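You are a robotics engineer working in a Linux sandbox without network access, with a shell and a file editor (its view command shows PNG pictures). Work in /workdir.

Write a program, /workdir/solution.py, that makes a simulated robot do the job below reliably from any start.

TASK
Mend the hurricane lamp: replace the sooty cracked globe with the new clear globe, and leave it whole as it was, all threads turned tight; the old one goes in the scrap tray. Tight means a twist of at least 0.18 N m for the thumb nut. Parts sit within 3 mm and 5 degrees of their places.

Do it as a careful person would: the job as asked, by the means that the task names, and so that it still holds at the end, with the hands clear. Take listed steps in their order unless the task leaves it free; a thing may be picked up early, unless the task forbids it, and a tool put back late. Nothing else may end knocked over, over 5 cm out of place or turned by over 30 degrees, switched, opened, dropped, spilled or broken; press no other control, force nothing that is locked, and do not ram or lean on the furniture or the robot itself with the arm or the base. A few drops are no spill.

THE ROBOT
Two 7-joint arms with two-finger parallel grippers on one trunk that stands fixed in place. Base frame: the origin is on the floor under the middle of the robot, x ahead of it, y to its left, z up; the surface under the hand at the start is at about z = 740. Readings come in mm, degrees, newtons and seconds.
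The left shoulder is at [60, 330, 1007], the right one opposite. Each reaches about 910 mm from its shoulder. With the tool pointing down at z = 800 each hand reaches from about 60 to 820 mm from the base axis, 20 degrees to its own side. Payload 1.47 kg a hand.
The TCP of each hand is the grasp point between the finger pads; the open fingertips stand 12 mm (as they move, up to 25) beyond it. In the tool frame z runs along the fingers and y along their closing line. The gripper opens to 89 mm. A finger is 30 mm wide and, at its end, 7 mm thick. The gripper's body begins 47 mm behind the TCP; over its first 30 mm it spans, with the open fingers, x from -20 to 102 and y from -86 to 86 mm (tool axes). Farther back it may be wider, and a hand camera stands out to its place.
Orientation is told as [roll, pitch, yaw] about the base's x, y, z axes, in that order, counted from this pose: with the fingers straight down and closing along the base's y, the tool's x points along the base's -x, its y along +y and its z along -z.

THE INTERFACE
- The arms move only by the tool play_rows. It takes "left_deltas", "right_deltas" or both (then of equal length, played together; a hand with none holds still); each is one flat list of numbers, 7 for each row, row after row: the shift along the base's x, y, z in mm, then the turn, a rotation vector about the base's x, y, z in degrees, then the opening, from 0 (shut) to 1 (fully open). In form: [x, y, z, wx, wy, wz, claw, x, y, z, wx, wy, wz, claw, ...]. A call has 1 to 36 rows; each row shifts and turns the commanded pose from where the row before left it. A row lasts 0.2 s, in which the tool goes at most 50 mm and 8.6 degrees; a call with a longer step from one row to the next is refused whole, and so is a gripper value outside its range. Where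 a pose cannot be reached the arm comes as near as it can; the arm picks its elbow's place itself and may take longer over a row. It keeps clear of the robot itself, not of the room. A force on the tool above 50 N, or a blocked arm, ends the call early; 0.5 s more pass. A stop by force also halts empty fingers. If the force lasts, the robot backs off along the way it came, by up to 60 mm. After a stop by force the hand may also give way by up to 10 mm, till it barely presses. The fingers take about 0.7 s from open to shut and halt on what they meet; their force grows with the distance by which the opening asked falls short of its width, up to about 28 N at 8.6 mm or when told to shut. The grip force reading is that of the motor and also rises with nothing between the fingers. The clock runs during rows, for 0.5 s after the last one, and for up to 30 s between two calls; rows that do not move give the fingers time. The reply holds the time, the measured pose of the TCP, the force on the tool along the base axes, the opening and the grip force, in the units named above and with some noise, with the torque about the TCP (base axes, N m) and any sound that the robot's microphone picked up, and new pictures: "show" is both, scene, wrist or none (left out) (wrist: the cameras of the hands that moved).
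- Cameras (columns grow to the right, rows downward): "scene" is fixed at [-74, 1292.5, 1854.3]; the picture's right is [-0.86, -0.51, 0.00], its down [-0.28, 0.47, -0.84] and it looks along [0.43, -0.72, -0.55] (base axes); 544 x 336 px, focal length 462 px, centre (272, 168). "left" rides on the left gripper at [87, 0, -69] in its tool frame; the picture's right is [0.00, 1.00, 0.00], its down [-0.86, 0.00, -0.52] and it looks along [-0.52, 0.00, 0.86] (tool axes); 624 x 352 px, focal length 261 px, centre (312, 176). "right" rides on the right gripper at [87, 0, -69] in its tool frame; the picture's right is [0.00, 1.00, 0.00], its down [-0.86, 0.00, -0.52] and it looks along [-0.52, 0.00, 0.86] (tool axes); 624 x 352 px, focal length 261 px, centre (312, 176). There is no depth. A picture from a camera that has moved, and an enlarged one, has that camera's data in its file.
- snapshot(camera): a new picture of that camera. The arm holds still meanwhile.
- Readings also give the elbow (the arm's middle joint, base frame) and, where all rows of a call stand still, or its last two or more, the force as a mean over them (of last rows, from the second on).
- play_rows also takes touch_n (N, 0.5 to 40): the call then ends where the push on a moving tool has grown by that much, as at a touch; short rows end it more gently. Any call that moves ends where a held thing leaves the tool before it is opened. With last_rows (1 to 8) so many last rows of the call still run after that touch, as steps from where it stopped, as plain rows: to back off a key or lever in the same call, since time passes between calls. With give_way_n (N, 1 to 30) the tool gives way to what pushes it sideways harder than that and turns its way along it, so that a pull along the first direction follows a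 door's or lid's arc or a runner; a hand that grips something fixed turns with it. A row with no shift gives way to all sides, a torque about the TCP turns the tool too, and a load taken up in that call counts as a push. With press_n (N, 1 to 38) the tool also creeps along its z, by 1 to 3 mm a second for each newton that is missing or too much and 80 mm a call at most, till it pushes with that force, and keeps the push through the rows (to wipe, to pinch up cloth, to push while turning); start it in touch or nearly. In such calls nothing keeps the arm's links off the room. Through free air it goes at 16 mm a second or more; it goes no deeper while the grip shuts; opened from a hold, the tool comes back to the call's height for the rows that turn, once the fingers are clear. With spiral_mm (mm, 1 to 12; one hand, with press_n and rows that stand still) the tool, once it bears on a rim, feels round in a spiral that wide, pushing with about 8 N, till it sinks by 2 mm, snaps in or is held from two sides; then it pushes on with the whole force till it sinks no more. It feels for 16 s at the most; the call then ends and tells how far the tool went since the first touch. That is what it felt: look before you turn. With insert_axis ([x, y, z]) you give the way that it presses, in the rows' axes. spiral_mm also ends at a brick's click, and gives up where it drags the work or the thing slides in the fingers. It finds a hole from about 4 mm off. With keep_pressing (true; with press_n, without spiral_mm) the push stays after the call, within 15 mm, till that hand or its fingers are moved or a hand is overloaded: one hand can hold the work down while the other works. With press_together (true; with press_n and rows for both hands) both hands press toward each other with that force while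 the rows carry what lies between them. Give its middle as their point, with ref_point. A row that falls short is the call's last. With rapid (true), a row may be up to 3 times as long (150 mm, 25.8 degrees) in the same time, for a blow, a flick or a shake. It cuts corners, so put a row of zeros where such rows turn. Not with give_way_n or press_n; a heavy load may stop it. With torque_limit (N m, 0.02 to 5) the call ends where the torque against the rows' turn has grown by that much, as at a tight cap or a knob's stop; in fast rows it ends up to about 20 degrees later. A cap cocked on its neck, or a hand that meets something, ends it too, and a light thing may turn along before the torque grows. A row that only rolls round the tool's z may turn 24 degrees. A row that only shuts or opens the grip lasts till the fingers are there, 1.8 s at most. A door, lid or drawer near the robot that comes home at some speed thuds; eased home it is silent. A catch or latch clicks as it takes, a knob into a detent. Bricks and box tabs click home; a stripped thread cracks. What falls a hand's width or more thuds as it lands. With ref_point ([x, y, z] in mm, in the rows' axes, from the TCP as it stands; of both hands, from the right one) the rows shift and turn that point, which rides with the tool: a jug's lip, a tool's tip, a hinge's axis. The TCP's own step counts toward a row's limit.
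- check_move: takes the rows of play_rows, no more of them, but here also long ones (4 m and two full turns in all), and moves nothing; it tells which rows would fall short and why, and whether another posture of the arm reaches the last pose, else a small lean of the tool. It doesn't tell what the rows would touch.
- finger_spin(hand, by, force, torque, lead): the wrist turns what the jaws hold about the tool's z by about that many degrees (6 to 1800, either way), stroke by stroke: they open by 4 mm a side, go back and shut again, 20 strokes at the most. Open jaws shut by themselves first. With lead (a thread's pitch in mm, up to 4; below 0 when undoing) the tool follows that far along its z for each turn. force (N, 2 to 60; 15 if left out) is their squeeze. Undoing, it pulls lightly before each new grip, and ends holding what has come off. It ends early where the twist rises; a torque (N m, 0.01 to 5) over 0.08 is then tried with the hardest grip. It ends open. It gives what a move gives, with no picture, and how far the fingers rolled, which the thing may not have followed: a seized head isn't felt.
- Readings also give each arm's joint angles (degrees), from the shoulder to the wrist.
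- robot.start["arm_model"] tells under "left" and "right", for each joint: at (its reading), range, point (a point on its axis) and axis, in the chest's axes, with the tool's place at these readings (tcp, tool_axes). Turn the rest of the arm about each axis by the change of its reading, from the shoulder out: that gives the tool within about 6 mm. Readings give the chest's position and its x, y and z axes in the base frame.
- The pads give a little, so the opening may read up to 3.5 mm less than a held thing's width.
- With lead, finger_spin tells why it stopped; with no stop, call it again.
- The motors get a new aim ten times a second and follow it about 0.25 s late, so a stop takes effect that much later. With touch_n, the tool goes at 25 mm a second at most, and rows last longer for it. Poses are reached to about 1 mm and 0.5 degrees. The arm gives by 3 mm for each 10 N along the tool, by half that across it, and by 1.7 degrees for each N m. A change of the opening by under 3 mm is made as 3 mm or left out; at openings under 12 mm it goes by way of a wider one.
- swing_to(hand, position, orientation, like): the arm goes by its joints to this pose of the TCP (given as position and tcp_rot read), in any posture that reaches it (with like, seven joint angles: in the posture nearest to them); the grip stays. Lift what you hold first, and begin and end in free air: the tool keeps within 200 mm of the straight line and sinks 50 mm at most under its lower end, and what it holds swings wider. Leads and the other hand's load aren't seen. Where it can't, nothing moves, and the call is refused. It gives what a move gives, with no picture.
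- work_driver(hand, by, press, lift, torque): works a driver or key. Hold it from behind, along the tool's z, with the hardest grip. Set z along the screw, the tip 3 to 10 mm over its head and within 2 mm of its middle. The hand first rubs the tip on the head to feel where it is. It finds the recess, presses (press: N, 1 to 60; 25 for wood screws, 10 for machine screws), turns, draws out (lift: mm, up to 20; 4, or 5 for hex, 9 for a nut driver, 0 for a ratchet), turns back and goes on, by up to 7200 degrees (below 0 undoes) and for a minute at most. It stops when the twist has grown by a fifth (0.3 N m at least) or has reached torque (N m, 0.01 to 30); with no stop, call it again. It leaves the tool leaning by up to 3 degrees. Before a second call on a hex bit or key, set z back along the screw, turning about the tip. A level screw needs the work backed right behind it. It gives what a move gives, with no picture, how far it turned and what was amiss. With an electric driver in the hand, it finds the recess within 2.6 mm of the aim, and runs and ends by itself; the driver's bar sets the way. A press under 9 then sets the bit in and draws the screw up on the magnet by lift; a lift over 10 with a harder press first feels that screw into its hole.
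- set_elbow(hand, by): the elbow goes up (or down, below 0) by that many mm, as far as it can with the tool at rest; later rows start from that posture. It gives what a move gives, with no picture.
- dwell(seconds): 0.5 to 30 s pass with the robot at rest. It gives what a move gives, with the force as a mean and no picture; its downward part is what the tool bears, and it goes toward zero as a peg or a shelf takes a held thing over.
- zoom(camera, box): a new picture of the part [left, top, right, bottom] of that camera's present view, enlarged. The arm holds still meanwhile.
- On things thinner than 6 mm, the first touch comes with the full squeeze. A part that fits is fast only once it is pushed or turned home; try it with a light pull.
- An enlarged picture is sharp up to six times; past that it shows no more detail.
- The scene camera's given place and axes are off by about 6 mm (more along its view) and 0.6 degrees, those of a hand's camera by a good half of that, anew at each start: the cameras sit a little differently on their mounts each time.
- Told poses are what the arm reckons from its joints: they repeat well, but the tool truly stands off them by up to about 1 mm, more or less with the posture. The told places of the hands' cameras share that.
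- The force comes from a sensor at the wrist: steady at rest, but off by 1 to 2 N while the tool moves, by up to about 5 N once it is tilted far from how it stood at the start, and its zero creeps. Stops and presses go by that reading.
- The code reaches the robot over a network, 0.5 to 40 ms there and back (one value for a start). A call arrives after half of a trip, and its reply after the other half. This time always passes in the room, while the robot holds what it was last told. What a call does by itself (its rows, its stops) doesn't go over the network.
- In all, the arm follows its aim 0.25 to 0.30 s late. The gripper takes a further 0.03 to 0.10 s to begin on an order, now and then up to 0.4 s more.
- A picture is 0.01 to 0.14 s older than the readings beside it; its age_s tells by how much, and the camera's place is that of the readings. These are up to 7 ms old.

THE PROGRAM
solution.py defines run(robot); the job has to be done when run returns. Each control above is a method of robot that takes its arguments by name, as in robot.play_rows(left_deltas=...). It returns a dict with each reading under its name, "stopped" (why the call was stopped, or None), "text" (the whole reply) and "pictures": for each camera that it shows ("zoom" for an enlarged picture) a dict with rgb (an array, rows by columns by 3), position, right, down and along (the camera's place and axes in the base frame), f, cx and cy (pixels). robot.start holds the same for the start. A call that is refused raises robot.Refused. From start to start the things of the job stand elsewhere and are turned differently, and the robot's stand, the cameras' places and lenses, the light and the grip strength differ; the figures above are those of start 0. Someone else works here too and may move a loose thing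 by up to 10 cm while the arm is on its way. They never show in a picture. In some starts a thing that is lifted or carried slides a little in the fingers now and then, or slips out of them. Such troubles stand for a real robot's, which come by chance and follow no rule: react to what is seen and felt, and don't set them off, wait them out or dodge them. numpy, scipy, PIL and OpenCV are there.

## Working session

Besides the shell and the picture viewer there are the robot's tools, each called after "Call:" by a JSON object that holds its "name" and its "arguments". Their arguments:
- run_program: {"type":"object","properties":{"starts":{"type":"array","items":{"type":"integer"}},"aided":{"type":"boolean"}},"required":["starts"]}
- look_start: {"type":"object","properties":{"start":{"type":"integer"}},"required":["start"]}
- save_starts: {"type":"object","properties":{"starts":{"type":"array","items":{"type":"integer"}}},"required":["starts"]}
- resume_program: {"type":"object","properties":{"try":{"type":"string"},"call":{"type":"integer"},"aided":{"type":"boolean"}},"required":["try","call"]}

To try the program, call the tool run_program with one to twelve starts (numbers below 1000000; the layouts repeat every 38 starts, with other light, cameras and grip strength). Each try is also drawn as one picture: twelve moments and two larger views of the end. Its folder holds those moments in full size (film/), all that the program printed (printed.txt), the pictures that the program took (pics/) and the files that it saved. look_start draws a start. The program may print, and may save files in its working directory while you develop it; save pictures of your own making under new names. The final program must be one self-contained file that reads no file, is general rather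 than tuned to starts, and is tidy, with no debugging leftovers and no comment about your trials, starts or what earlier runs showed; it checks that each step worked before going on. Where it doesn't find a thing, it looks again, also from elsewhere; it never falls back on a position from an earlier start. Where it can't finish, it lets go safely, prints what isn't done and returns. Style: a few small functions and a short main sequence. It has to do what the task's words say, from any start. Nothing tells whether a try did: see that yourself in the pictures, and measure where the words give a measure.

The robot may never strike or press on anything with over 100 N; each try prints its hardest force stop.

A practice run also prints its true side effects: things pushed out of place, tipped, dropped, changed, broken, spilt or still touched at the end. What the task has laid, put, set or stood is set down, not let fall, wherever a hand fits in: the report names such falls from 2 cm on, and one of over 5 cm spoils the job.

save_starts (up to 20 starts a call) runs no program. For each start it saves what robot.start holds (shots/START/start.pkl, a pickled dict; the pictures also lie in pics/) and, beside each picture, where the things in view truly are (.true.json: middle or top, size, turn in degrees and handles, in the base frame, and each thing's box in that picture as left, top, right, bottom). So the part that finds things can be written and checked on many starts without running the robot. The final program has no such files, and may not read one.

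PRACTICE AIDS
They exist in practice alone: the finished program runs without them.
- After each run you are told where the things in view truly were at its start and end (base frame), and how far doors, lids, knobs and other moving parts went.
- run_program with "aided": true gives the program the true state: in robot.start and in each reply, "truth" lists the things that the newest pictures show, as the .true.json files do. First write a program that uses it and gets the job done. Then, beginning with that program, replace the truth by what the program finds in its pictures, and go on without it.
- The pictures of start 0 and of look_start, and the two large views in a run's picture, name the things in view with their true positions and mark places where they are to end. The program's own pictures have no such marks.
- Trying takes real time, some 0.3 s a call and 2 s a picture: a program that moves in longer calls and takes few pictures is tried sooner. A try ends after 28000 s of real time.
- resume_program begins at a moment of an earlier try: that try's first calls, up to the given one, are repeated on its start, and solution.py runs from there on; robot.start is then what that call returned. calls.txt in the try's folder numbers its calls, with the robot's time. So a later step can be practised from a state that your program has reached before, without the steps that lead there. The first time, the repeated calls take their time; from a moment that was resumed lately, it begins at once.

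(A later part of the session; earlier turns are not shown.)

```bash
cd /workdir && sed -n 520,1010p solution.py
```

```text
        self.name, self.forms = name, forms
        self.foot, self.yaw, self.tilt, self.undone, self.misses = None, 0.0, 0, 0.0, []
        self.fitted, self.lost, self.stiff = fitted, False, fitted
        self.take_form(forms[0])

    def take_form(self, form):
        self.shape, self.bulk, self.width, self.hold, self.ahead = form

    def columns(self):
        return [(*(self.foot + offset * unit(self.yaw + turn))[:2], radius, self.foot[2] + bottom, self.foot[2] + top)
                for offset, turn, radius, bottom, top in self.bulk]

    def underside(self):
        return np.array([at((x, y), bottom) + radius * unit(angle)
                         for x, y, radius, bottom, _ in self.columns() for angle in np.arange(0, 360, 800 / radius)])


LAMP_BULK = [(0, 0, 64, 0, 22), (0, 0, 52, 22, 32), (0, 0, 36, 32, 66), (0, 0, 16, 66, 105),
             (68, 0, 7, 30, 182), (68, 180, 7, 30, 182)]
TRAY_BULK = [(0, 0, 75, 0, 25)] + [(60, turn, 33, 0, 25) for turn in (45, 135, 225, 315)]
CROWN_BULK = [(0, 0, 34, 0, 30), (0, 0, 23, 30, 49), (0, 0, 14, 49, 72)] + [(arm, 0, 13, 8, 13) for arm in (-68, -46, 46, 68)]
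GLOBE_BULK = [(0, 0, 28, 0, 110), (0, 0, 39, 22, 80)]
FALLEN_BULK = [(-25, 0, 34, 0, 77), (0, 0, 39, 0, 77), (45, 0, 30, 0, 58)]
NUT_BULK = [(0, 0, 13, 0, 14)]
BY_NECK, BY_BELLY = (FALLEN_BULK, 54, 29, 57), (FALLEN_BULK, 77, 46, 0)

LOOKOUTS = [((430, 330, 1200), 15), ((520, 300, 1200), 40), ((500, 0, 1200), 40), ((420, 20, 1200), 15)]
PARKING = {"left": np.array([360.0, 500.0, 1100.0]), "right": np.array([360.0, -480.0, 1100.0])}
WORKTOP, WORKTOP_SIZE = np.array([560.0, 170.0, TABLE]), 520
HIGH = TABLE + 275
GLOBE_LIFT = 70
TIPPING = (70, -25)
NECK_HEIGHT = 104
TAPS = [(0, 0), (0.9, 0), (0.9, 180), (0.9, 90), (0.9, 270), (1.8, 0), (1.8, 180), (1.5, 50), (1.5, 230), (1.5, 130), (1.5, 310)]


class Bench:
    """The two hands, and what is known of the things before them."""

    def __init__(self, robot):
        self.left, self.right = Hand(robot, "left"), Hand(robot, "right")
        self.lamp = Thing("lamp", Form(TANK, LAMP_BULK, 15))
        self.tray = Thing("scrap tray", Form(TRAY, TRAY_BULK))
        self.crown = Thing("crown", Form(CROWN, CROWN_BULK, 44, 49), fitted=True)
        self.old = Thing("old globe", Form(OLD_GLOBE, GLOBE_BULK, 54, 110), Form(OLD_FALLEN, *BY_BELLY), fitted=True)
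        self.new = Thing("new globe", Form(NEW_GLOBE, GLOBE_BULK, 54, 110), Form(NEW_FALLEN, *BY_BELLY))
        self.nuts = [Thing("thumb nut", Form(BRASS_BIT, NUT_BULK, 26, 27), fitted=True) for _ in range(2)]
        self.parts = [self.crown, self.old, self.new, *self.nuts]
        self.views, self.first_views = [], []
        self.bad_spots, self.failed_holds, self.way_back, self.surveys = [], [], [], 0

    def post(self, nut):
        """The foot of the post that this nut belongs on."""
        return self.lamp.foot + POST_RADIUS * unit(self.lamp.yaw + 180 * self.nuts.index(nut))

    def seat(self, part):
        if part in self.nuts:
            return at(self.post(part), NUT_SEAT + PITCH * np.clip(part.undone, 0, THREAD_TURNS))
        return at(self.lamp.foot, CROWN_SEAT if part is self.crown else GLOBE_SEAT)

    def place_lamp(self, centre, yaw):
        self.lamp.foot, self.lamp.yaw = at(centre, TABLE), self.lamp.yaw + wrap(yaw - self.lamp.yaw, 180)
        for part in self.parts:
            if part.fitted:
                part.foot, part.yaw = self.seat(part), self.lamp.yaw

    def post_shape(self):
        return NUTS if all(nut.fitted for nut in self.nuts) else POSTS

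    def columns(self, *but):
        """All that is in the way: the things that are not in hand, and the right arm while it is at the lamp."""
        but = [*but, self.left.load, self.right.load]
        things = [thing for thing in (self.lamp, self.tray, *self.parts) if thing.foot is not None and thing not in but]
        things += [self.right] if self.way_back else []
        return np.reshape([column for thing in things for column in thing.columns()], (-1, 5))


# ---------------------------------------------------------------- getting about

def travel(bench, hand, point, stance):
    """Go across at the lowest height that clears everything: an empty hand above all things, glass close over the table.

    A tool that leans well to the side at either end goes across upright, so that the wrist does not wind up.
    """
    columns, here, there = bench.columns(), (hand.aim, hand.stance), (hand.within_reach(point, stance), stance)
    sideways = any(abs(s[1]) > 20 and abs(s[0] - hand.outward(p)) > 55 for p, s in (here, there))
    upright = [(p, s * [1, 0, 1]) for p, s in (here, there) if sideways and abs(stance[0] - hand.stance[0]) > 20]
    ends = [hand.clearance(*pose, columns) - 2 for pose in (here, there)]
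    lowest = point[2] if hand.load or apart(point, hand.aim) < 25 else max(point[2], HIGH)
    if hand.load in (bench.old, bench.new) and abs(stance[1] - hand.stance[1]) < 1:
        lowest = min(lowest, hand.aim[2])
    for margin, height in product((8, 2), np.arange(lowest, lowest + 300, 10)):
        poses = [here, *((hand.within_reach(at(p, height), s), s) for p, s in (here, *upright, there)), there]
        margins = [min(margin, ends[0]), margin + 1, *[margin + 1] * len(upright), min(margin, ends[1])]
        if all(hand.way_clearance(a, b, columns) > least for a, b, least in zip(poses, poses[1:], margins)):
            break
    else:
        raise Setback("there is no free way")
    for goal, pose in poses[1:]:
        if goal is there[0] and goal[2] + 15 < min(hand.aim[2], HIGH):
            hand.creep(goal, touch=15)
        elif np.linalg.norm(goal - hand.aim) + abs(pose - hand.stance).sum() > 1:
            hand.move(goal, pose, step=18 if hand.load else 35)


def park(bench, hand):
    point = PARKING[hand.side]
    if np.linalg.norm(hand.aim - point) > 5 or hand.stance is None:
        if hand.stance is not None and hand.stance[2] == 0:
            try:
                travel(bench, hand, point, hand.facing(point))
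            except FellShort:
                upright = hand.facing(hand.aim)
                hand.swing(hand.within_reach(at(hand.aim, point[2]), upright), upright)
        hand.swing(point, hand.facing(point))


def grip_point(part, foot, stance):
    """Where the TCP takes a part that stands at `foot`."""
    axes = axes_of(stance)
    if part.bulk is GLOBE_BULK:
        return foot + part.hold * UP - 6 * axes[:, 2]
    tip, lean = tip_length(part.width), np.radians(stance[1])
    touch = axes @ [-np.clip(stance[1] / 2, -10, 10), 0, tip - 4] - part.ahead * unit(part.yaw)
    return at(foot - touch, foot[2] + part.hold - tip + tip * np.cos(lean) + 15 * abs(np.sin(lean)))


def best_stance(bench, hand, part, foot, lean, swivels=range(-150, 151, 10), others=()):
    """The stance with this lean that handles the part at `foot` with most room, or None if none will do."""
    columns, rated = np.vstack([bench.columns(part), *others]), []
    for swivel in swivels:
        stance = hand.facing(foot, swivel, lean)
        point = grip_point(part, foot, stance)
        lifted = point + (GLOBE_LIFT * UP + 20 * unit(hand.outward(foot)) if part.bulk is GLOBE_BULK else 15 * UP)
        back = point - 55 * axes_of(stance)[:, 2]
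        if hand.reaches(point, stance) and hand.reaches(lifted, stance) and hand.at_ease(point, stance):
            above = np.linspace(point, hand.within_reach(at(point, HIGH), stance), 9)
            room = min(hand.clearance(p, stance, columns, part.width + 18) for p in (*above, back))
            if room > 4 + abs(lean) / 5:
                rated.append((min(room, 25) - abs(swivel) / 15, stance))
    return max(rated, key=lambda pair: pair[0])[1] if rated else None


def plan_carry(bench, hands, part, target):
    """The hand that needs the least lean to carry the part to the target, the left for choice, and its stances at both ends."""
    choices = sorted(product(range(-12, 61, 4), hands), key=lambda pair: abs(pair[0] - 1) + 14 * (pair[1] is bench.right))
    for lean, hand in [*choices, *product((-18, -24, -30), hands)]:
        stances = [best_stance(bench, hand, part, foot, lean) for foot in (part.foot, target)]
        if all(stance is not None for stance in stances):
            return hand, *stances
    raise Setback(f"the {part.name} is out of reach")


def bare_table(views):
    """Places on the table, how far round each of them it is bare, and how far each is from the table's edge."""
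    points = grid(WORKTOP, WORKTOP_SIZE, 2)
    bare = np.max([view.sample("bare", points) * view.sample("seen", points) for view in views], 0)
    patches = ndimage.label(ndimage.gaussian_filter(bare, 1) > 0.4)[0]
    table = np.uint8(patches == np.bincount(patches[patches > 0], minlength=2).argmax())
    top = cv2.fillConvexPoly(table.copy(), cv2.convexHull(np.argwhere(table.T).astype(np.int32)), 1) if table.any() else table
    return points[::10, ::10], *(2 * ndimage.distance_transform_edt(area)[::10, ::10] for area in (table, top))


def free_spot(bench, hand, part, lean):
    """A bare place near the lamp and well in from the table's edge, and the stance in which this hand sets the part down there.

    The left hand must be able to work there. Whatever else is on the table is taken to be tall, unless that leaves no place.
    """
    (points, free, inset), columns = bare_table(bench.views), bench.columns(part)
    known = np.min([apart(points, (x, y)) - radius - 15 for x, y, radius, *_ in [*columns, *bench.bad_spots]], 0)
    clutter = points[(free == 0) & (ndimage.maximum_filter(free, 3) > 0) & (known > 15)]
    room = np.minimum(free, known) - part.bulk[0][2]
    span, way = apart(points, SHOULDER["left"]), apart(points, bench.lamp.foot)
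    fit = (room > 25) & (span > (450 if part.tilt else 350)) & (span < 660) & (way > 150)
    spots = points[fit][np.argsort((way - 2 * np.minimum(room, 70) - 1.5 * np.minimum(inset, 220) + 0.2 * span)[fit])]
    uses = [(hand, lean), (bench.left, 0), (bench.left, TIPPING[0])][:3 if part.tilt == 180 else 2]
    for height, spot in product((125, 40), spots):
        others = [(x, y, 5, TABLE, TABLE + height) for x, y, _ in clutter[apart(clutter, spot) < 380]]
        if all(best_stance(bench, user, part, spot, needed, others=others) is not None for user, needed in uses):
            stance = best_stance(bench, hand, part, spot, lean, others=others)
            if hand.clearance(grip_point(part, spot, stance), stance, np.vstack([columns, *others]), 60) > 20:
                return spot, stance
    raise Setback(f"there is no free place for the {part.name}")


# ---------------------------------------------------------------- finding things

def survey(bench):
    """Look over the whole table from several places, and find the lamp."""
    hand, views = bench.left, []
    park(bench, bench.right)
    if hand.stance is not None:
        park(bench, hand)
    hand.swing(LOOKOUTS[0][0], (0, LOOKOUTS[0][1], 0))
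    hand.open(FULL_GAP)
    aside = 110 * np.sin(2.2 * bench.surveys)
    for (x, y, z), lean in LOOKOUTS:
        hand.move(np.array([x, y + aside, z]), (0, lean, 0))
        views.append(hand.look())
    bench.views, bench.surveys = views, bench.surveys + 1
    centre, _, score = TANK.find(views, WORKTOP, WORKTOP_SIZE)
    centre, yaw, post_score = bench.post_shape().find(views, centre, 15)
    if score < 0.35 or post_score < 0.2:
        raise Setback("the lamp is not in sight")
    bench.place_lamp(centre, yaw)


def side_on(bench):
    """The left hand's swivel for closing along the line of the posts; a crown in it then hangs the way round that it sat."""
    hand, lamp = bench.left, bench.lamp
    swivel = wrap(lamp.yaw - hand.outward(lamp.foot) - (hand.load_yaw if hand.load is bench.crown else 90))
    return swivel if hand.load is bench.crown and abs(swivel) < 150 else wrap(swivel, 180)


def calibrate(bench):
    """Work out how the left camera really sits on its mount, from the two nuts seen from several sides."""
    hand, centre, sightings = bench.left, bench.lamp.foot, []
    near = min((bench.post(nut) for nut in bench.nuts), key=lambda post: apart(post, SHOULDER["left"]))
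    hand.open(40)
    for point, height, swivel in [(centre, 330, side_on(bench)), (centre, 275, side_on(bench)), (near, 275, 125),
                                  (near, 240, 125), (near, 240, 0), (near, 240, -125), (near, 275, -125)]:
        travel(bench, hand, at(point, TABLE + height), hand.facing(point, swivel))
        view = hand.look()
        for side, nut in zip((1, -1), bench.nuts):
            foot, _, score = NUT.find([view], bench.seat(nut), 20)
            if score > 0.8:
                with suppress(Setback):
                    top, _ = fit_circle(view, "gold", foot + NUT_HEIGHT * UP, 12.6)
                    sightings.append((view, side, view.pixel(top), 0.0015 * np.linalg.norm(top - view.origin)))
        if not sightings:
            raise Setback("the lamp is not where it was")

    def misfit(guess):
        errors = [guess[:3] / 4, guess[3:6] / 0.35]
        for view, side, pixel, spread in sightings:
            view.remount(guess[:6])
            seen = view.on_level(pixel, NUT_SEAT + NUT_HEIGHT) - side * POST_RADIUS * unit(guess[8])
            errors.append((seen[:2] - guess[6:8]) / spread)
        return np.concatenate(errors)

    fit = least_squares(misfit, [*hand.mount, *centre[:2], bench.lamp.yaw], loss="soft_l1")
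    if len(sightings) < 8 or np.sqrt(np.mean(fit.fun ** 2)) > 3:
        raise Setback("the nuts do not stand where the lamp was seen")
    hand.mount = fit.x[:6]
    for view in bench.views:
        view.remount(hand.mount)
    bench.place_lamp(fit.x[6:8], fit.x[8])


def past_lamp(bench, *also):
    """The survey without what the lamp and these things cover, as they would be taken for others on the table behind them."""
    views, circle = [copy(view) for view in bench.views], [unit(angle) for angle in range(0, 360, 30)]
    things = [bench.lamp, *(part for part in bench.parts if part.fitted), *also]
    for view, (x, y, radius, *levels) in product(views, [column for thing in things for column in thing.columns()]):
        view.hide(np.array([(x, y, z) + (radius + 5) * way for way in circle for z in levels]))
    return views


def search(bench, thing, views):
    """Find a loose thing anywhere within reach in these views, most readily near where it was.

    What looked like a loose nut or a fallen globe in the first survey is something else.
    """
    places, free, _ = bare_table(bench.first_views)
    found, low, high = [], places[free > 20].min(0) - 35, places[free > 20].max(0) + 35
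    for form, z in product(thing.forms, (TABLE, TRAY_FLOOR) if thing in bench.parts else (TABLE,)):
        points, score, yaw = form.shape.scores(views, at(WORKTOP, z), WORKTOP_SIZE)
        score *= np.all((low < points) & (points < high), -1)
        score *= np.minimum(*(apart(points, shoulder) for shoulder in SHOULDER.values())) < REACH
        if form.bulk in (NUT_BULK, FALLEN_BULK):
            score -= ndimage.maximum_filter(form.shape.scores(bench.first_views, at(WORKTOP, z), WORKTOP_SIZE)[1], 9)
        if thing in bench.nuts:
            other = next(nut for nut in bench.nuts if nut is not thing)
            score *= (apart(points, bench.lamp.foot) > 70) & (other.lost | (apart(points, other.foot) > 20))
        if thing.foot is not None and not thing.lost:
            score *= 1 - 0.5 * ramp(apart(points, thing.foot), 120, 200)
        for place in thing.misses:
            score *= 1 - 0.4 * (apart(points, place) < 20)
        best = np.unravel_index(score.argmax(), score.shape)
        found.append((score[best], points[best].copy(), float(yaw[best]), form))
    score, foot, yaw, form = max(found, key=lambda entry: entry[0])
    if score < 0.25:
        raise Setback(f"the {thing.name} is not in sight")
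    in_tray = thing is not bench.tray and apart(foot, bench.tray.foot) < 65
    thing.foot = at(foot, TRAY_FLOOR if in_tray else TABLE)
    thing.yaw += wrap(yaw - thing.yaw, 180 if thing is bench.crown else 360)
    thing.take_form(form)
    thing.fitted = thing.lost = False


def still_on_lamp(bench, part):
    seat = bench.seat(part)
    if part in bench.nuts:
        return NUT.find(bench.views, seat, 6)[2] > 0.5
    if part is bench.crown:
        return plan(bench.views, "blue", grid(seat + 47 * UP, 12, 3)).mean() > 0.75
    return RIM.find(bench.views, seat, 8)[2] > 0.45


def take_stock(bench):
    """Find everything that is not on the lamp."""
    table_views = past_lamp(bench)
    bench.first_views = bench.first_views or table_views
    search(bench, bench.tray, bench.views)
    for part in sorted(bench.parts, key=lambda p: p.lost):
        if part.lost and still_on_lamp(bench, part):
            part.foot, part.fitted, part.lost = bench.seat(part), True, False
        elif not part.fitted:
            search(bench, part, table_views if part in bench.nuts else bench.views)


def look_down(bench, point, height):
    """Look with the left camera from straight above the point, or as nearly so as the arm reaches."""
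    hand = bench.left
    stances = [hand.facing(point, swivel, 16) for swivel in (0, 50, 100, 150)]
    poses = [(point + height * UP - axes_of(stance) @ CAMERA, stance) for stance in stances]
    travel(bench, hand, *max(poses, key=lambda pose: hand.reaches(*pose)))
    return hand.look()


def measure_lamp(bench):
    """Look at both post tops from close by, and from other places if a loose nut lies behind one of them."""
    hand = bench.left
    for back in (0, 35, 70):
        centre = bench.lamp.foot
        stance = hand.facing(centre, side_on(bench))
        travel(bench, hand, at(centre - back * unit(stance[0]), HIGH), stance)
        view = hand.zoom(hand.look(), [at(bench.post(nut), STUD_TIP) for nut in bench.nuts], 35)
        for nut in bench.nuts:
            if not nut.fitted:
                view.hide(np.array([nut.foot + 19 * unit(angle) + z * UP for angle in range(0, 360, 45) for z in (0, 20)]))
        centre, yaw, score = bench.post_shape().find([view], centre, 12)
        if score > 0.7:
            bench.place_lamp(centre, yaw)
            with suppress(Setback):
                tops = [nut_top(view, nut.foot) if nut.fitted else stud_tip(view, bench.post(nut)) for nut in bench.nuts]
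                if abs(apart(*tops) - 2 * POST_RADIUS) < 2:
                    bench.place_lamp(np.mean(tops, 0), bearing(tops[0] - tops[1]))
                    return view
    raise Setback("the lamp is not where it was")


def nut_top(view, guess):
    foot, _, score = NUT.find([view], guess, 18)
    if score < 0.5:
        raise Setback("a thumb nut is not where it was")
    return fit_circle(view, "gold", foot + NUT_HEIGHT * UP, 12.6)[0]


def sight_nut(hand, view, nut, foot):
    """The true foot of a nut seen near `foot`. Its top face tells which way up it lies: the collar casts a shadow."""
    nut.tilt = 90
    if nut.fitted or NUT.find([view], foot, 8)[2] > 0.8:
        view = hand.zoom(view, foot + NUT_HEIGHT * UP, 30)
        foot = nut_top(view, foot)
        face = view.sample("light", foot + np.array([[r * unit(a) for a in range(0, 360, 4)] for r in (5, 6, 7)]))
        nut.tilt = 0 if nut.fitted or np.percentile(face, 5) > 0.5 * np.median(face) else 180
    return foot


def pinpoint(bench, hand, part, stance):
    """Bring the open hand close over a part and measure where and how it stands; look again if it is not where it was."""
    hand.open(part.width + 18)
    rise = 35 if part in bench.nuts else 70 if part is bench.crown else 50
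    for tolerance in (6, 2.5, 2.5, 2.5, 2.5, 2.5):
        travel(bench, hand, grip_point(part, part.foot, stance) - rise * axes_of(stance)[:, 2], stance)
        view = hand.look()
        foot, yaw, score = part.shape.find([view], part.foot, 12 if part.fitted else 30)
        if score < 0.3:
            break
        if part in bench.nuts:
            foot = sight_nut(hand, view, part, foot)
        elif part is bench.crown:
            part.yaw += wrap(yaw - part.yaw, 180)
        elif part is bench.new and hand is bench.left:
            rim = foot + GLOBE_HEIGHT * UP
            foot = fit_circle(hand.zoom(view, rim, 35), "light", rim, 25.7, edge=0)[0]
        elif hand is bench.right and apart(foot, part.foot) < 12:
            return
        shift, part.foot = apart(foot, part.foot), at(foot, part.foot[2])
        if shift < tolerance:
            return
    part.misses.append(part.foot)
    raise Setback(f"the {part.name} is not where it was")


# ---------------------------------------------------------------- handling

def pick(bench, hand, part, stance, lift):
    hand.open(part.width + 18)
    point = grip_point(part, part.foot, stance)
    hand.move(hand.within_reach(point - 32 * axes_of(stance)[:, 2], stance), stance, step=15)
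    hand.creep(point)
    hand.grasp(part)
    hand.take(part)
    part.fitted = False
    hand.move(hand.aim + lift * UP, step=8)


def set_down(bench, hand, foot, stance, rim=0):
    """Stand the load at `foot`, inside a rim of that height, let go and draw back."""
    part, point = hand.load, hand.carrying_to(foot, stance)
    travel(bench, hand, point + (rim + hand.sag + 8) * UP, stance)
    if hand.lower(point, beyond=60) > hand.sag + SLIDE + 5:
        raise Setback(f"the {part.name} does not come to rest where it should")
    let_go(hand, foot[2])


def let_go(hand, level):
    part = hand.load
    hand.release()
    part.foot[2] = level
    hand.move(hand.within_reach(hand.aim - 55 * hand.axes[:, 2], hand.stance), step=15)


def put_aside(bench, hand):
    spot, stance = free_spot(bench, hand, hand.load, hand.stance[1])
    bench.bad_spots.append((*spot[:2], 0))
    set_down(bench, hand, spot, stance)
    bench.bad_spots.pop()


def fetch(bench, part):
    """Bring a loose part to a place with room all round."""
    try:
        hand, stance, _ = plan_carry(bench, [bench.left, bench.right], part, part.foot)
    except Setback:
        part.misses.append(part.foot)
        raise
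    if hand is bench.right:
        park(bench, bench.left)
    pinpoint(bench, hand, part, stance)
    pick(bench, hand, part, stance, 15)
    put_aside(bench, hand)
    park(bench, bench.right)


def plan_or_fetch(bench, hands, part, target):
    with suppress(Setback):
        return plan_carry(bench, hands, part, target)
    if not part.fitted:
        fetch(bench, part)
    return plan_carry(bench, hands, part, target)


def tap_home(hand, point, snag):
    """Lower the load over a stud, whose tip is `snag` above the point; where it lands on the tip, try a little aside."""
    for offset, angle in TAPS:
        aim = point + offset * unit(hand.stance[0] + angle)
        hand.move(at(hand.aim, point[2] + snag + 4), step=5)
        hand.settle(aim + (snag + 4) * UP)
        if hand.lower(at(hand.aim, point[2]), tries=2) < 3:
            return
    raise Setback(f"the {hand.load.name} does not go down over the stud")


def gate(bench, hand, stance, toward):
    """The point beside the lamp, between its posts, through which a globe goes in or out."""
    columns = bench.columns()
    points = [hand.carrying_to(at(bench.lamp.foot + span * unit(bench.lamp.yaw + turn), GLOBE_SEAT + GLOBE_LIFT), stance)
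              for span, turn in product((118, 95, 70), (90, -90))]
    points = [point for point in points if hand.reaches(point, stance)] or points
    best = min(points, key=lambda p: apart(p, toward) - 30 * min(hand.clearance(p, stance, columns), 12))
    return hand.within_reach(best, stance)


def post_grips(bench, nuts):
    """Ways (firmness, point, stance) for the right hand to hold a post while these nuts are turned.

    Another post than theirs holds the lamp best; their own holds it better at its bend than higher up, where it is round.
    """
    hand = bench.right
    for owner in bench.nuts:
        post = bench.post(owner)
        for height, swivel, lean in product((85, 110, 135), (-60, -50, -40, -30, -20, 20, 30, 40, 50, 60), range(45, 86, 10)):
            stance = np.array([hand.outward(post) + swivel, lean, 180])
            yield 0 if owner in nuts else 2, at(post, TABLE + height) - 10 * axes_of(stance)[:, 2], stance
        swivel = wrap(bearing(bench.lamp.foot - post) - hand.outward(post))
        if len(nuts) == 1 and abs(swivel) < 70:
            stance = np.array([hand.outward(post) + swivel, 48, 180])
            yield 1, at(post + 16 * unit(stance[0]), TABLE + 42.5) - tip_length(14) * axes_of(stance)[:, 2], stance


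@contextmanager
def lamp_held(bench, nuts):
    """Hold a post in the right hand, so that the lamp stands still while these nuts are turned."""
    hand, columns, rated = bench.right, bench.columns(), []
    left_hand = [(*bench.post(nut)[:2], radius, NUT_SEAT + bottom, 1500)
                 for nut in nuts for radius, bottom in ((42, 0), (110, 70))]
    crowd = np.vstack([columns, left_hand, (0, 0, 2000, 0, TABLE - 5)])
    for firmness, point, stance in post_grips(bench, nuts):
```

```bash
cd /workdir && sed -n 1010,1509p solution.py
```

```text
    for firmness, point, stance in post_grips(bench, nuts):
        back = point - 70 * axes_of(stance)[:, 2]
        way = [at(back, HIGH + 35), back, point]
        if all(hand.reaches(p, stance) for p in way) and hand.clearance(point, stance, crowd, 32) > 2:
            room = min(hand.way_clearance((way[0], stance), (back, stance), columns, 32),
                       hand.way_clearance((back, stance), (point, stance), crowd, 32))
            ease = min(STRETCHED - hand.stretch(point, stance), 30) / 15 - abs(stance[0] - hand.outward(point)) / 40
            failures = sum(np.linalg.norm(way[0] - start) < 30 for start in bench.failed_holds)
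            if room > 2.5:
                rated.append((10 * firmness + min(room, 7) + ease - 6 * failures, way, stance))
    park(bench, bench.left)
    hand.open(32)
    for _, way, stance in sorted(rated, key=lambda entry: -entry[0]):
        side = 1 if stance[0] > hand.outward(way[2]) else -1
        with suppress(Setback):
            hand.swing(way[0], stance, wrist=(110 * side, 30, 60 * side))
            break
    else:
        raise Setback("the right hand cannot get at the lamp")
    bench.failed_holds.append(way[0])
    bench.way_back = way[:1]
    hand.move(way[1], step=20)
    bench.way_back = way[:2]
    hand.creep(way[2])
    hand.grasp(bench.lamp)
    yield
    bench.failed_holds.pop()
    free_lamp(bench)


def free_lamp(bench):
    hand = bench.right
    if bench.way_back:
        park(bench, bench.left)
        hand.open(32)
    while bench.way_back:
        hand.move(bench.way_back.pop(), step=15)
    park(bench, hand)


# ---------------------------------------------------------------- the nuts

def close_on_nut(bench, nut, swivel):
    """Put the open left fingers round a nut on the lamp."""
    hand = bench.left
    pinpoint(bench, hand, nut, hand.facing(nut.foot))
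    hand.swivel_to(swivel)
    hand.settle(nut.foot + (nut.hold + 16) * UP)
    hand.creep(at(hand.aim, nut.foot[2] + nut.hold))
    hand.grasp(nut)


def regrip(bench, nut, swivel):
    hand = bench.left
    nut.foot[2] = bench.seat(nut)[2]
    hand.open(36)
    hand.swivel_to(swivel)
    hand.settle(nut.foot + nut.hold * UP)
    hand.grasp(nut)


def turn_nut(hand, nut, angle, **options):
    """One stroke that follows the thread; False if the twist ended it."""
    before = hand.stance[0]
    free = hand.roll(angle, PITCH * angle / 360 - 0.3 * (abs(angle) > 90), **options)
    nut.undone += (hand.stance[0] - before) / 360
    return free


def leave_nut(hand):
    hand.open(40)
    hand.move(hand.within_reach(hand.aim + 45 * UP, hand.stance), step=15)


def holds_fast(hand):
    """Pull lightly at what is in the fingers; go back if it does not give."""
    start = hand.aim
    hand.move(at(start, hand.pos[2] + 3), step=1.5, rest=3)
    fast = hand.force[2] - hand.idle_force[2] < -1.5
    if fast:
        hand.move(start, step=1.5)
    return fast


def loosen_nuts(bench):
    """Break the nuts that are stiff loose, while the right hand holds the lamp."""
    hand, nuts = bench.left, [nut for nut in bench.nuts if nut.stiff]
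    if nuts:
        measure_lamp(bench)
        with lamp_held(bench, nuts):
            for nut in nuts:
                close_on_nut(bench, nut, -60)
                turn_nut(hand, nut, 120, turn=10)
                nut.stiff = False
                leave_nut(hand)


def remove_nut(bench, nut):
    hand = bench.left
    if not nut.fitted:
        return
    loosen_nuts(bench)
    close_on_nut(bench, nut, -160)
    strokes = 0
    while nut.undone < THREAD_TURNS or holds_fast(hand):
        if strokes:
            regrip(bench, nut, -160)
        if strokes == 14 or not turn_nut(hand, nut, 320, torque_limit=0.13):
            nut.stiff = True
            raise Setback("a thumb nut binds")
        strokes += 1
    nut.foot, nut.fitted, nut.undone = hand.pos - (nut.hold + 0.5) * UP, False, THREAD_TURNS
    hand.take(nut)
    hand.move(hand.within_reach(hand.aim + 14 * UP, hand.stance), step=4)
    put_aside(bench, hand)


def tip_nut(bench, nut, stance, lean):
    """Take a loose nut in this stance and set it down with another lean, so that it comes to lie a quarter turn on."""
    hand = bench.left
    travel(bench, hand, grip_point(nut, nut.foot, stance) + 40 * UP, stance)
    pick(bench, hand, nut, stance, 30)
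    spot, swivel = nut.foot, stance[0] - hand.outward(nut.foot)
    stance = best_stance(bench, hand, nut, spot, lean, [swivel]) if stance[1] else None
    if stance is None:
        spot, stance = free_spot(bench, hand, nut, lean)
    hand.load_foot = (spot - grip_point(nut, spot, stance)) @ axes_of(stance)
    travel(bench, hand, hand.carrying_to(spot, stance) + 35 * UP, stance)
    set_down(bench, hand, spot, stance)
    park(bench, hand)


def edge_stance(bench, nut):
    """The stance that takes a nut that is on edge with its collar away from the camera, if any."""
    hand, view = bench.left, look_down(bench, nut.foot, 220)
    foot, nut.yaw, score = NUT_ON_EDGE.find([hand.zoom(view, nut.foot + 12 * UP, 40)], nut.foot, 12)
    if score > 0.4:
        nut.foot = foot
        return best_stance(bench, hand, nut, foot, 0, [np.clip(wrap(nut.yaw - hand.outward(foot)), -160, 160)])


def lay_nut_flat(bench, nut):
    """See that a loose nut lies collar down and free, and give the stance that takes it."""
    hand = bench.left
    for _ in range(8):
        stance = best_stance(bench, hand, nut, nut.foot, 0)
        if stance is not None:
            pinpoint(bench, hand, nut, stance)
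            if nut.tilt == 0:
                return stance
            stance = edge_stance(bench, nut) if nut.tilt == 90 else None
        if stance is not None:
            tip_nut(bench, nut, stance, 60)
            continue
        fetch(bench, nut)
        stance = best_stance(bench, hand, nut, nut.foot, TIPPING[0])
        if nut.tilt == 180 and stance is not None:
            tip_nut(bench, nut, stance, TIPPING[1])
    raise Setback("a thumb nut will not lie flat")


def start_nut(bench, nut):
    """Set a nut on its stud and give it its first turns."""
    hand = bench.left
    remove_nut(bench, nut)
    pick(bench, hand, nut, lay_nut_flat(bench, nut), 15)
    seat = bench.seat(nut)
    travel(bench, hand, seat + (nut.hold + 28) * UP, hand.facing(seat, 150))
    top = hand.pos + hand.axes @ hand.load_foot + NUT_HEIGHT * UP
    view = hand.zoom(hand.look(), [top, at(seat, STUD_TIP)], 18)
    tip = fit_circle(view, "light", stud_tip(view, seat), 2.0)[0]
    hole, radius = fit_circle(view, "light", NUT_HOLE.find([view], top, 5)[0], 3.85, edge=-1)
    if radius < 3.72:
        raise Setback("a thumb nut has slid in the fingers")
    tap_home(hand, at(tip - (hole - hand.pos), seat[2] + nut.hold), STUD_TIP - seat[2])
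    hand.load, nut.fitted, nut.foot = None, True, at(tip, seat[2])
    hand.move(hand.aim, press_n=3, rest=1)
    turn_nut(hand, nut, -300, torque_limit=0.15)
    regrip(bench, nut, 150)
    turn_nut(hand, nut, -300, torque_limit=0.15)
    if not holds_fast(hand):
        nut.foot, nut.fitted, nut.undone = hand.pos - nut.hold * UP, False, THREAD_TURNS
        hand.take(nut)
        raise Setback("a thumb nut has not caught its thread")
    leave_nut(hand)


def run_down(bench, nut):
    """Turn a nut down its thread until it meets the crown."""
    for _ in range(10):
        if not turn_nut(bench.left, nut, -300, turn=24 if nut.undone > 1.5 else 8, torque_limit=0.1) and nut.undone < 1.5:
            return
        regrip(bench, nut, 150)
    raise Setback("a thumb nut does not run down")


def nip_up(hand):
    """Turn a seated nut on in short steps, well past the twist that counts as tight, and tell the highest twist felt."""
    twists = []
    for _ in range(35):
        hand.roll(-4, rest=1)
        twist = hand.twist - hand.idle_twist
        if twists or (twist > TIGHT and hand.gap < NUT_FLATS + 0.7):
            twists.append(twist)
        if len(twists) == 5:
            break
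    return max(twists, default=0)


def tighten_nut(bench, nut):
    measure_lamp(bench)
    with lamp_held(bench, [nut]):
        close_on_nut(bench, nut, 150)
        run_down(bench, nut)
        regrip(bench, nut, 70)
        if nip_up(bench.left) < 1.2 * TIGHT:
            raise Setback("a thumb nut does not come tight")
        leave_nut(bench.left)


# ---------------------------------------------------------------- crown and globes

def crown_stance(bench):
    """An upright stance that takes the crown with its arms along the closing line, so that the camera sees both holes."""
    hand, crown, lamp = bench.left, bench.crown, bench.lamp
    as_taken_off = hand.outward(lamp.foot) + side_on(bench) + crown.yaw - lamp.yaw
    swivels = wrap(as_taken_off + np.array([0, 180]) - hand.outward(crown.foot))
    stances = (best_stance(bench, hand, crown, crown.foot, 0, [swivel]) for swivel in swivels[abs(swivels) <= 160])
    return next((stance for stance in stances if stance is not None), None)


def sight_crown(hand):
    """Measure by its two holes how the crown really sits in the fingers."""
    crown, arms = hand.load, unit(hand.stance[0] + hand.load_yaw)
    holes = hand.pos + hand.axes @ hand.load_foot + 13 * UP + POST_RADIUS * np.array([arms, -arms])
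    view = hand.zoom(hand.look(), holes, 20)
    holes = np.array([fit_circle(view, "blue light", CROWN_HOLE.find([view], hole, 26)[0], 3.7, edge=-1)[0] for hole in holes])
    holes = view.origin + (holes - view.origin) * 2 * POST_RADIUS / apart(*holes)
    crown.foot, crown.yaw = holes.mean(0) - 13 * UP, bearing(holes[0] - holes[1])
    _, aside, below = (crown.foot - hand.pos) @ hand.axes
    if abs(aside) > 3 or not -3 < below - crown.hold < SLIDE + 5:
        raise Setback("the crown hangs badly in the fingers")
    hand.take(crown)


def remove_crown(bench):
    hand, crown = bench.left, bench.crown
    if crown.fitted:
        measure_lamp(bench)
        hand.open(crown.width + 18)
        travel(bench, hand, at(crown.foot, HIGH), hand.stance)
        pick(bench, hand, crown, hand.stance, 26 + SLIDE)
        put_aside(bench, hand)


def fit_crown(bench):
    hand, crown, lamp = bench.left, bench.crown, bench.lamp
    remove_crown(bench)
    if crown_stance(bench) is None:
        fetch(bench, crown)
    pinpoint(bench, hand, crown, plan_carry(bench, [hand], crown, crown.foot)[1])
    stance = crown_stance(bench)
    if stance is None:
        raise Setback("the crown is hemmed in")
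    pick(bench, hand, crown, stance, 15)
    measure_lamp(bench)
    sight_crown(hand)
    stance = hand.stance + [wrap(lamp.yaw - crown.yaw, 180), 0, 0]
    point = hand.carrying_to(bench.seat(crown), stance)
    hand.move(point + 26 * UP, stance, step=10)
    tap_home(hand, point, STUD_TIP - CROWN_SEAT - 8)
    crown.fitted = True
    let_go(hand, CROWN_SEAT)
    measure_lamp(bench)


def fallen_grip(bench, globe):
    """A hand and stance that take a fallen globe: by its neck where there is room for that, or else by its belly, if at all."""
    grips = [*product([BY_NECK], (-10, 0), [0]), *product([BY_BELLY], (0, 12, -12, 24, 36, 48), (0, 180))]
    for (grip, lean, turn), hand in product(grips, (bench.left, bench.right)):
        globe.take_form(Form(globe.shape, *grip))
        swivel = np.clip(wrap(globe.yaw + turn - hand.outward(globe.foot)), -160, 160)
        stance = best_stance(bench, hand, globe, globe.foot, lean, [swivel])
        if stance is not None:
            return hand, stance
    return None, None


def plan_push(bench, globe):
    """The hand, starting point, stance and stroke with which shut fingertips push a fallen globe lengthwise into the open."""
    columns, tips = bench.columns(globe), Thing("fingertips", Form(None, [], -18, 52))
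    leans, ends = (0, -10, 10, -20, 20, -30, 30, 45), ((0, 88), (180, 108))
    for lean, hand, (turn, behind) in product(leans, (bench.left, bench.right), ends):
        way = unit(globe.yaw + turn)
        start, passed = globe.foot - behind * way, [columns - [*span * way, 0, 0] for span in (40, 80)]
        end = globe.foot + 60 * way
        if (apart(columns, end) - columns[:, 2]).min() > 45 and apart(end, SHOULDER[hand.side]) < 780:
            stance = best_stance(bench, hand, tips, start, lean, others=passed)
            if stance is not None:
                return hand, grip_point(tips, start, stance), stance, 85 * way
    return None


def push_clear(bench, globe):
    hand, point, stance, stroke = plan_push(bench, globe)
    park(bench, bench.left if hand is bench.right else bench.right)
    hand.open(0)
    travel(bench, hand, point, stance)
    hand.move(hand.within_reach(point + stroke, stance), step=3, touch_n=8)
    globe.foot = globe.foot + 0.7 * at(hand.pos - point, 0)
    hand.move(hand.aim - stroke / 8 + 10 * UP, step=5)
    park(bench, bench.right)


def hemmed_in_by(bench, globe):
    """The loose part that keeps the hands from taking or pushing a fallen globe."""
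    loose = [part for part in bench.parts if not part.fitted and part.bulk is not FALLEN_BULK]
    for part in sorted(loose, key=lambda p: apart(p.foot, globe.foot)):
        foot, part.foot = part.foot, None
        freed = fallen_grip(bench, globe)[0] or plan_push(bench, globe)
        part.foot = foot
        if freed:
            return part
    raise Setback(f"the {globe.name} lies where no hand can get at it")


def stand_up(bench, globe):
    """If a globe has fallen over, take it by its neck and stand it up with a level hand; lay it in the open first if need be."""
    for _ in range(6):
        if globe.bulk is FALLEN_BULK:
            search(bench, globe, [look_down(bench, globe.foot, 330)])
        if globe.bulk is GLOBE_BULK:
            return
        hand, stance = fallen_grip(bench, globe)
        if hand is None:
            if plan_push(bench, globe):
                push_clear(bench, globe)
            else:
                fetch(bench, hemmed_in_by(bench, globe))
            continue
        if hand is bench.right:
            park(bench, bench.left)
        hand.open(globe.width + 18)
        travel(bench, hand, grip_point(globe, globe.foot, stance) - 32 * axes_of(stance)[:, 2], stance)
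        pick(bench, hand, globe, stance, 15)
        if globe.ahead:
            globe.take_form(globe.forms[0])
            spot, stance = free_spot(bench, hand, globe, 90)
            hand.load_foot = -NECK_HEIGHT * UP @ axes_of(stance)
            set_down(bench, hand, spot, stance)
        else:
            put_aside(bench, hand)
        park(bench, hand)
    raise Setback(f"the {globe.name} will not stand")


def sight_tray(bench, hand, stance):
    """Make sure of the tray from beside it, where the globe in the hand does not hide it."""
    tray, columns = bench.tray, bench.columns()
    points = [hand.within_reach(hand.carrying_to(at(tray.foot + span * unit(stance[0] + turn), TABLE + 135), stance), stance)
              for span, turn in product((130, 95), (90, -90))]
    travel(bench, hand, min(points, key=lambda p: apart(p, hand.aim) - 30 * min(hand.clearance(p, stance, columns), 12)), stance)
    foot, yaw, score = TRAY_CLOSE_BY.find([hand.look()], tray.foot, 130)
    if score < 0.25:
        raise Setback("the scrap tray is not where it was")
    tray.foot, tray.yaw = foot, yaw


def scrap_old_globe(bench):
    old, tray = bench.old, bench.tray
    if old.bulk is FALLEN_BULK and old.foot[2] == TRAY_FLOOR and fallen_grip(bench, old)[0] is None:
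        return
    stand_up(bench, old)
    hand, start, end = plan_or_fetch(bench, [bench.left, bench.right], old, at(tray.foot, TRAY_FLOOR))
    from_lamp = old.fitted
    if hand is bench.right:
        if from_lamp:
            pinpoint(bench, bench.left, old, plan_carry(bench, [bench.left], old, old.foot)[1])
        park(bench, bench.left)
    pinpoint(bench, hand, old, start)
    pick(bench, hand, old, start, GLOBE_LIFT if from_lamp else 15)
    if from_lamp:
        hand.move(gate(bench, hand, start, tray.foot), step=15)
    sight_tray(bench, hand, end)
    set_down(bench, hand, at(tray.foot, TRAY_FLOOR), end, 23)
    view = hand.look()
    foot, _, score = OLD_GLOBE.find([view], old.foot, 15)
    if score < 0.25 or apart(TRAY_CLOSE_BY.find([view], foot, 130)[0], foot) > 45:
        raise Setback("the old globe does not stand in the tray")
    park(bench, bench.right)


def fit_new_globe(bench):
    hand, new, lamp = bench.left, bench.new, bench.lamp
    if not new.fitted:
        stand_up(bench, new)
        measure_lamp(bench)
        _, start, end = plan_or_fetch(bench, [hand], new, bench.seat(new))
        pinpoint(bench, hand, new, start)
        pick(bench, hand, new, start, 12)
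        travel(bench, hand, gate(bench, hand, end, new.foot), end)
        hand.move(hand.carrying_to(bench.seat(new) + GLOBE_LIFT * UP, end), step=15)
        if GALLERY.find([hand.look()], lamp.foot, 6)[2] < 0.3:
            raise Setback("the lamp is not where it was")
        seat_globe(bench, hand)
    for _ in range(3):
        view = measure_lamp(bench)
        foot = RIM.find([view], bench.seat(new), 8)[0]
        rim, _ = fit_circle(view, "light", foot + GLOBE_HEIGHT * UP, 25.7, edge=0)
        if apart(rim, lamp.foot) < 1.5:
            return
        new.foot = at(rim, GLOBE_SEAT)
        stance = plan_carry(bench, [hand], new, new.foot)[1]
        travel(bench, hand, at(lamp.foot, HIGH), stance)
        pick(bench, hand, new, stance, 5)
        seat_globe(bench, hand)
    raise Setback("the new globe does not stand in the middle of the lamp")


def seat_globe(bench, hand):
    point = hand.carrying_to(bench.seat(bench.new), hand.stance)
    hand.settle(at(point, min(hand.aim[2], point[2] + SLIDE + 12)))
    if hand.lower(at(hand.aim, point[2])) > 2 * SLIDE + 5:
        raise Setback("the new globe does not go down into its seat")
    bench.new.fitted = True
    let_go(hand, GLOBE_SEAT)


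# ---------------------------------------------------------------- the job

def get_bearings(bench):
    calibrate(bench)
    take_stock(bench)
    bench.first_views = past_lamp(bench, bench.new)


def finish(bench):
    if bench.old.foot[2] != TRAY_FLOOR:
        scrap_old_globe(bench)
    measure_lamp(bench)
    park(bench, bench.left)


def stand_clear(bench):
    """Put down whatever is held and take both hands up."""
    for hand in (bench.left, bench.right):
        if hand.load:
            hand.sag = min(hand.sag + SLIDE, 4 * SLIDE)
            with suppress(Setback):
                hand.move(hand.within_reach(hand.aim + 25 * UP, hand.stance), step=8)
        if hand.load:
            put_aside(bench, hand)
        elif hand.stance is not None and hand.stance[2] == 0:
            hand.open(max(40, hand.gap + 10))
            with suppress(FellShort):
                hand.move(hand.within_reach(at(hand.aim, max(hand.aim[2], HIGH)), hand.stance), step=15)
    free_lamp(bench)


def persist(bench, step, *arguments):
    """Do a step; after a setback look over the table afresh and try again."""
    for attempt in range(12):
        try:
            if attempt or not bench.views:
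                stand_clear(bench)
                survey(bench)
                if step is not get_bearings:
                    take_stock(bench)
            step(bench, *arguments)
            return True
        except Setback as setback:
            print(f"{step.__name__.replace('_', ' ')}: {setback}")
    return False


def give_up(bench):
    """Put down what is held, at worst where it hangs, and open the hands."""
    if not persist(bench, stand_clear):
        for hand in (bench.left, bench.right):
            with suppress(Setback):
                if hand.load:
                    hand.move(at(hand.aim, TABLE), step=3, touch_n=3)
            with suppress(Setback):
                hand.load = None
                hand.open(hand.gap + 15)
                hand.move(hand.aim - 55 * hand.axes[:, 2], step=15)


def run(robot):
    bench = Bench(robot)
    steps = [(get_bearings,), *((remove_nut, nut) for nut in bench.nuts), (remove_crown,),
             (scrap_old_globe,), (fit_new_globe,), (fit_crown,), *((start_nut, nut) for nut in bench.nuts),
             *((tighten_nut, nut) for nut in bench.nuts), (finish,)]
    while steps and persist(bench, *steps[0]):
        steps.pop(0)
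    if steps:
        give_up(bench)
        print("Not done:", ", ".join(step[0].__name__.replace("_", " ") for step in steps))
    else:
        print("The lamp is mended.")
```

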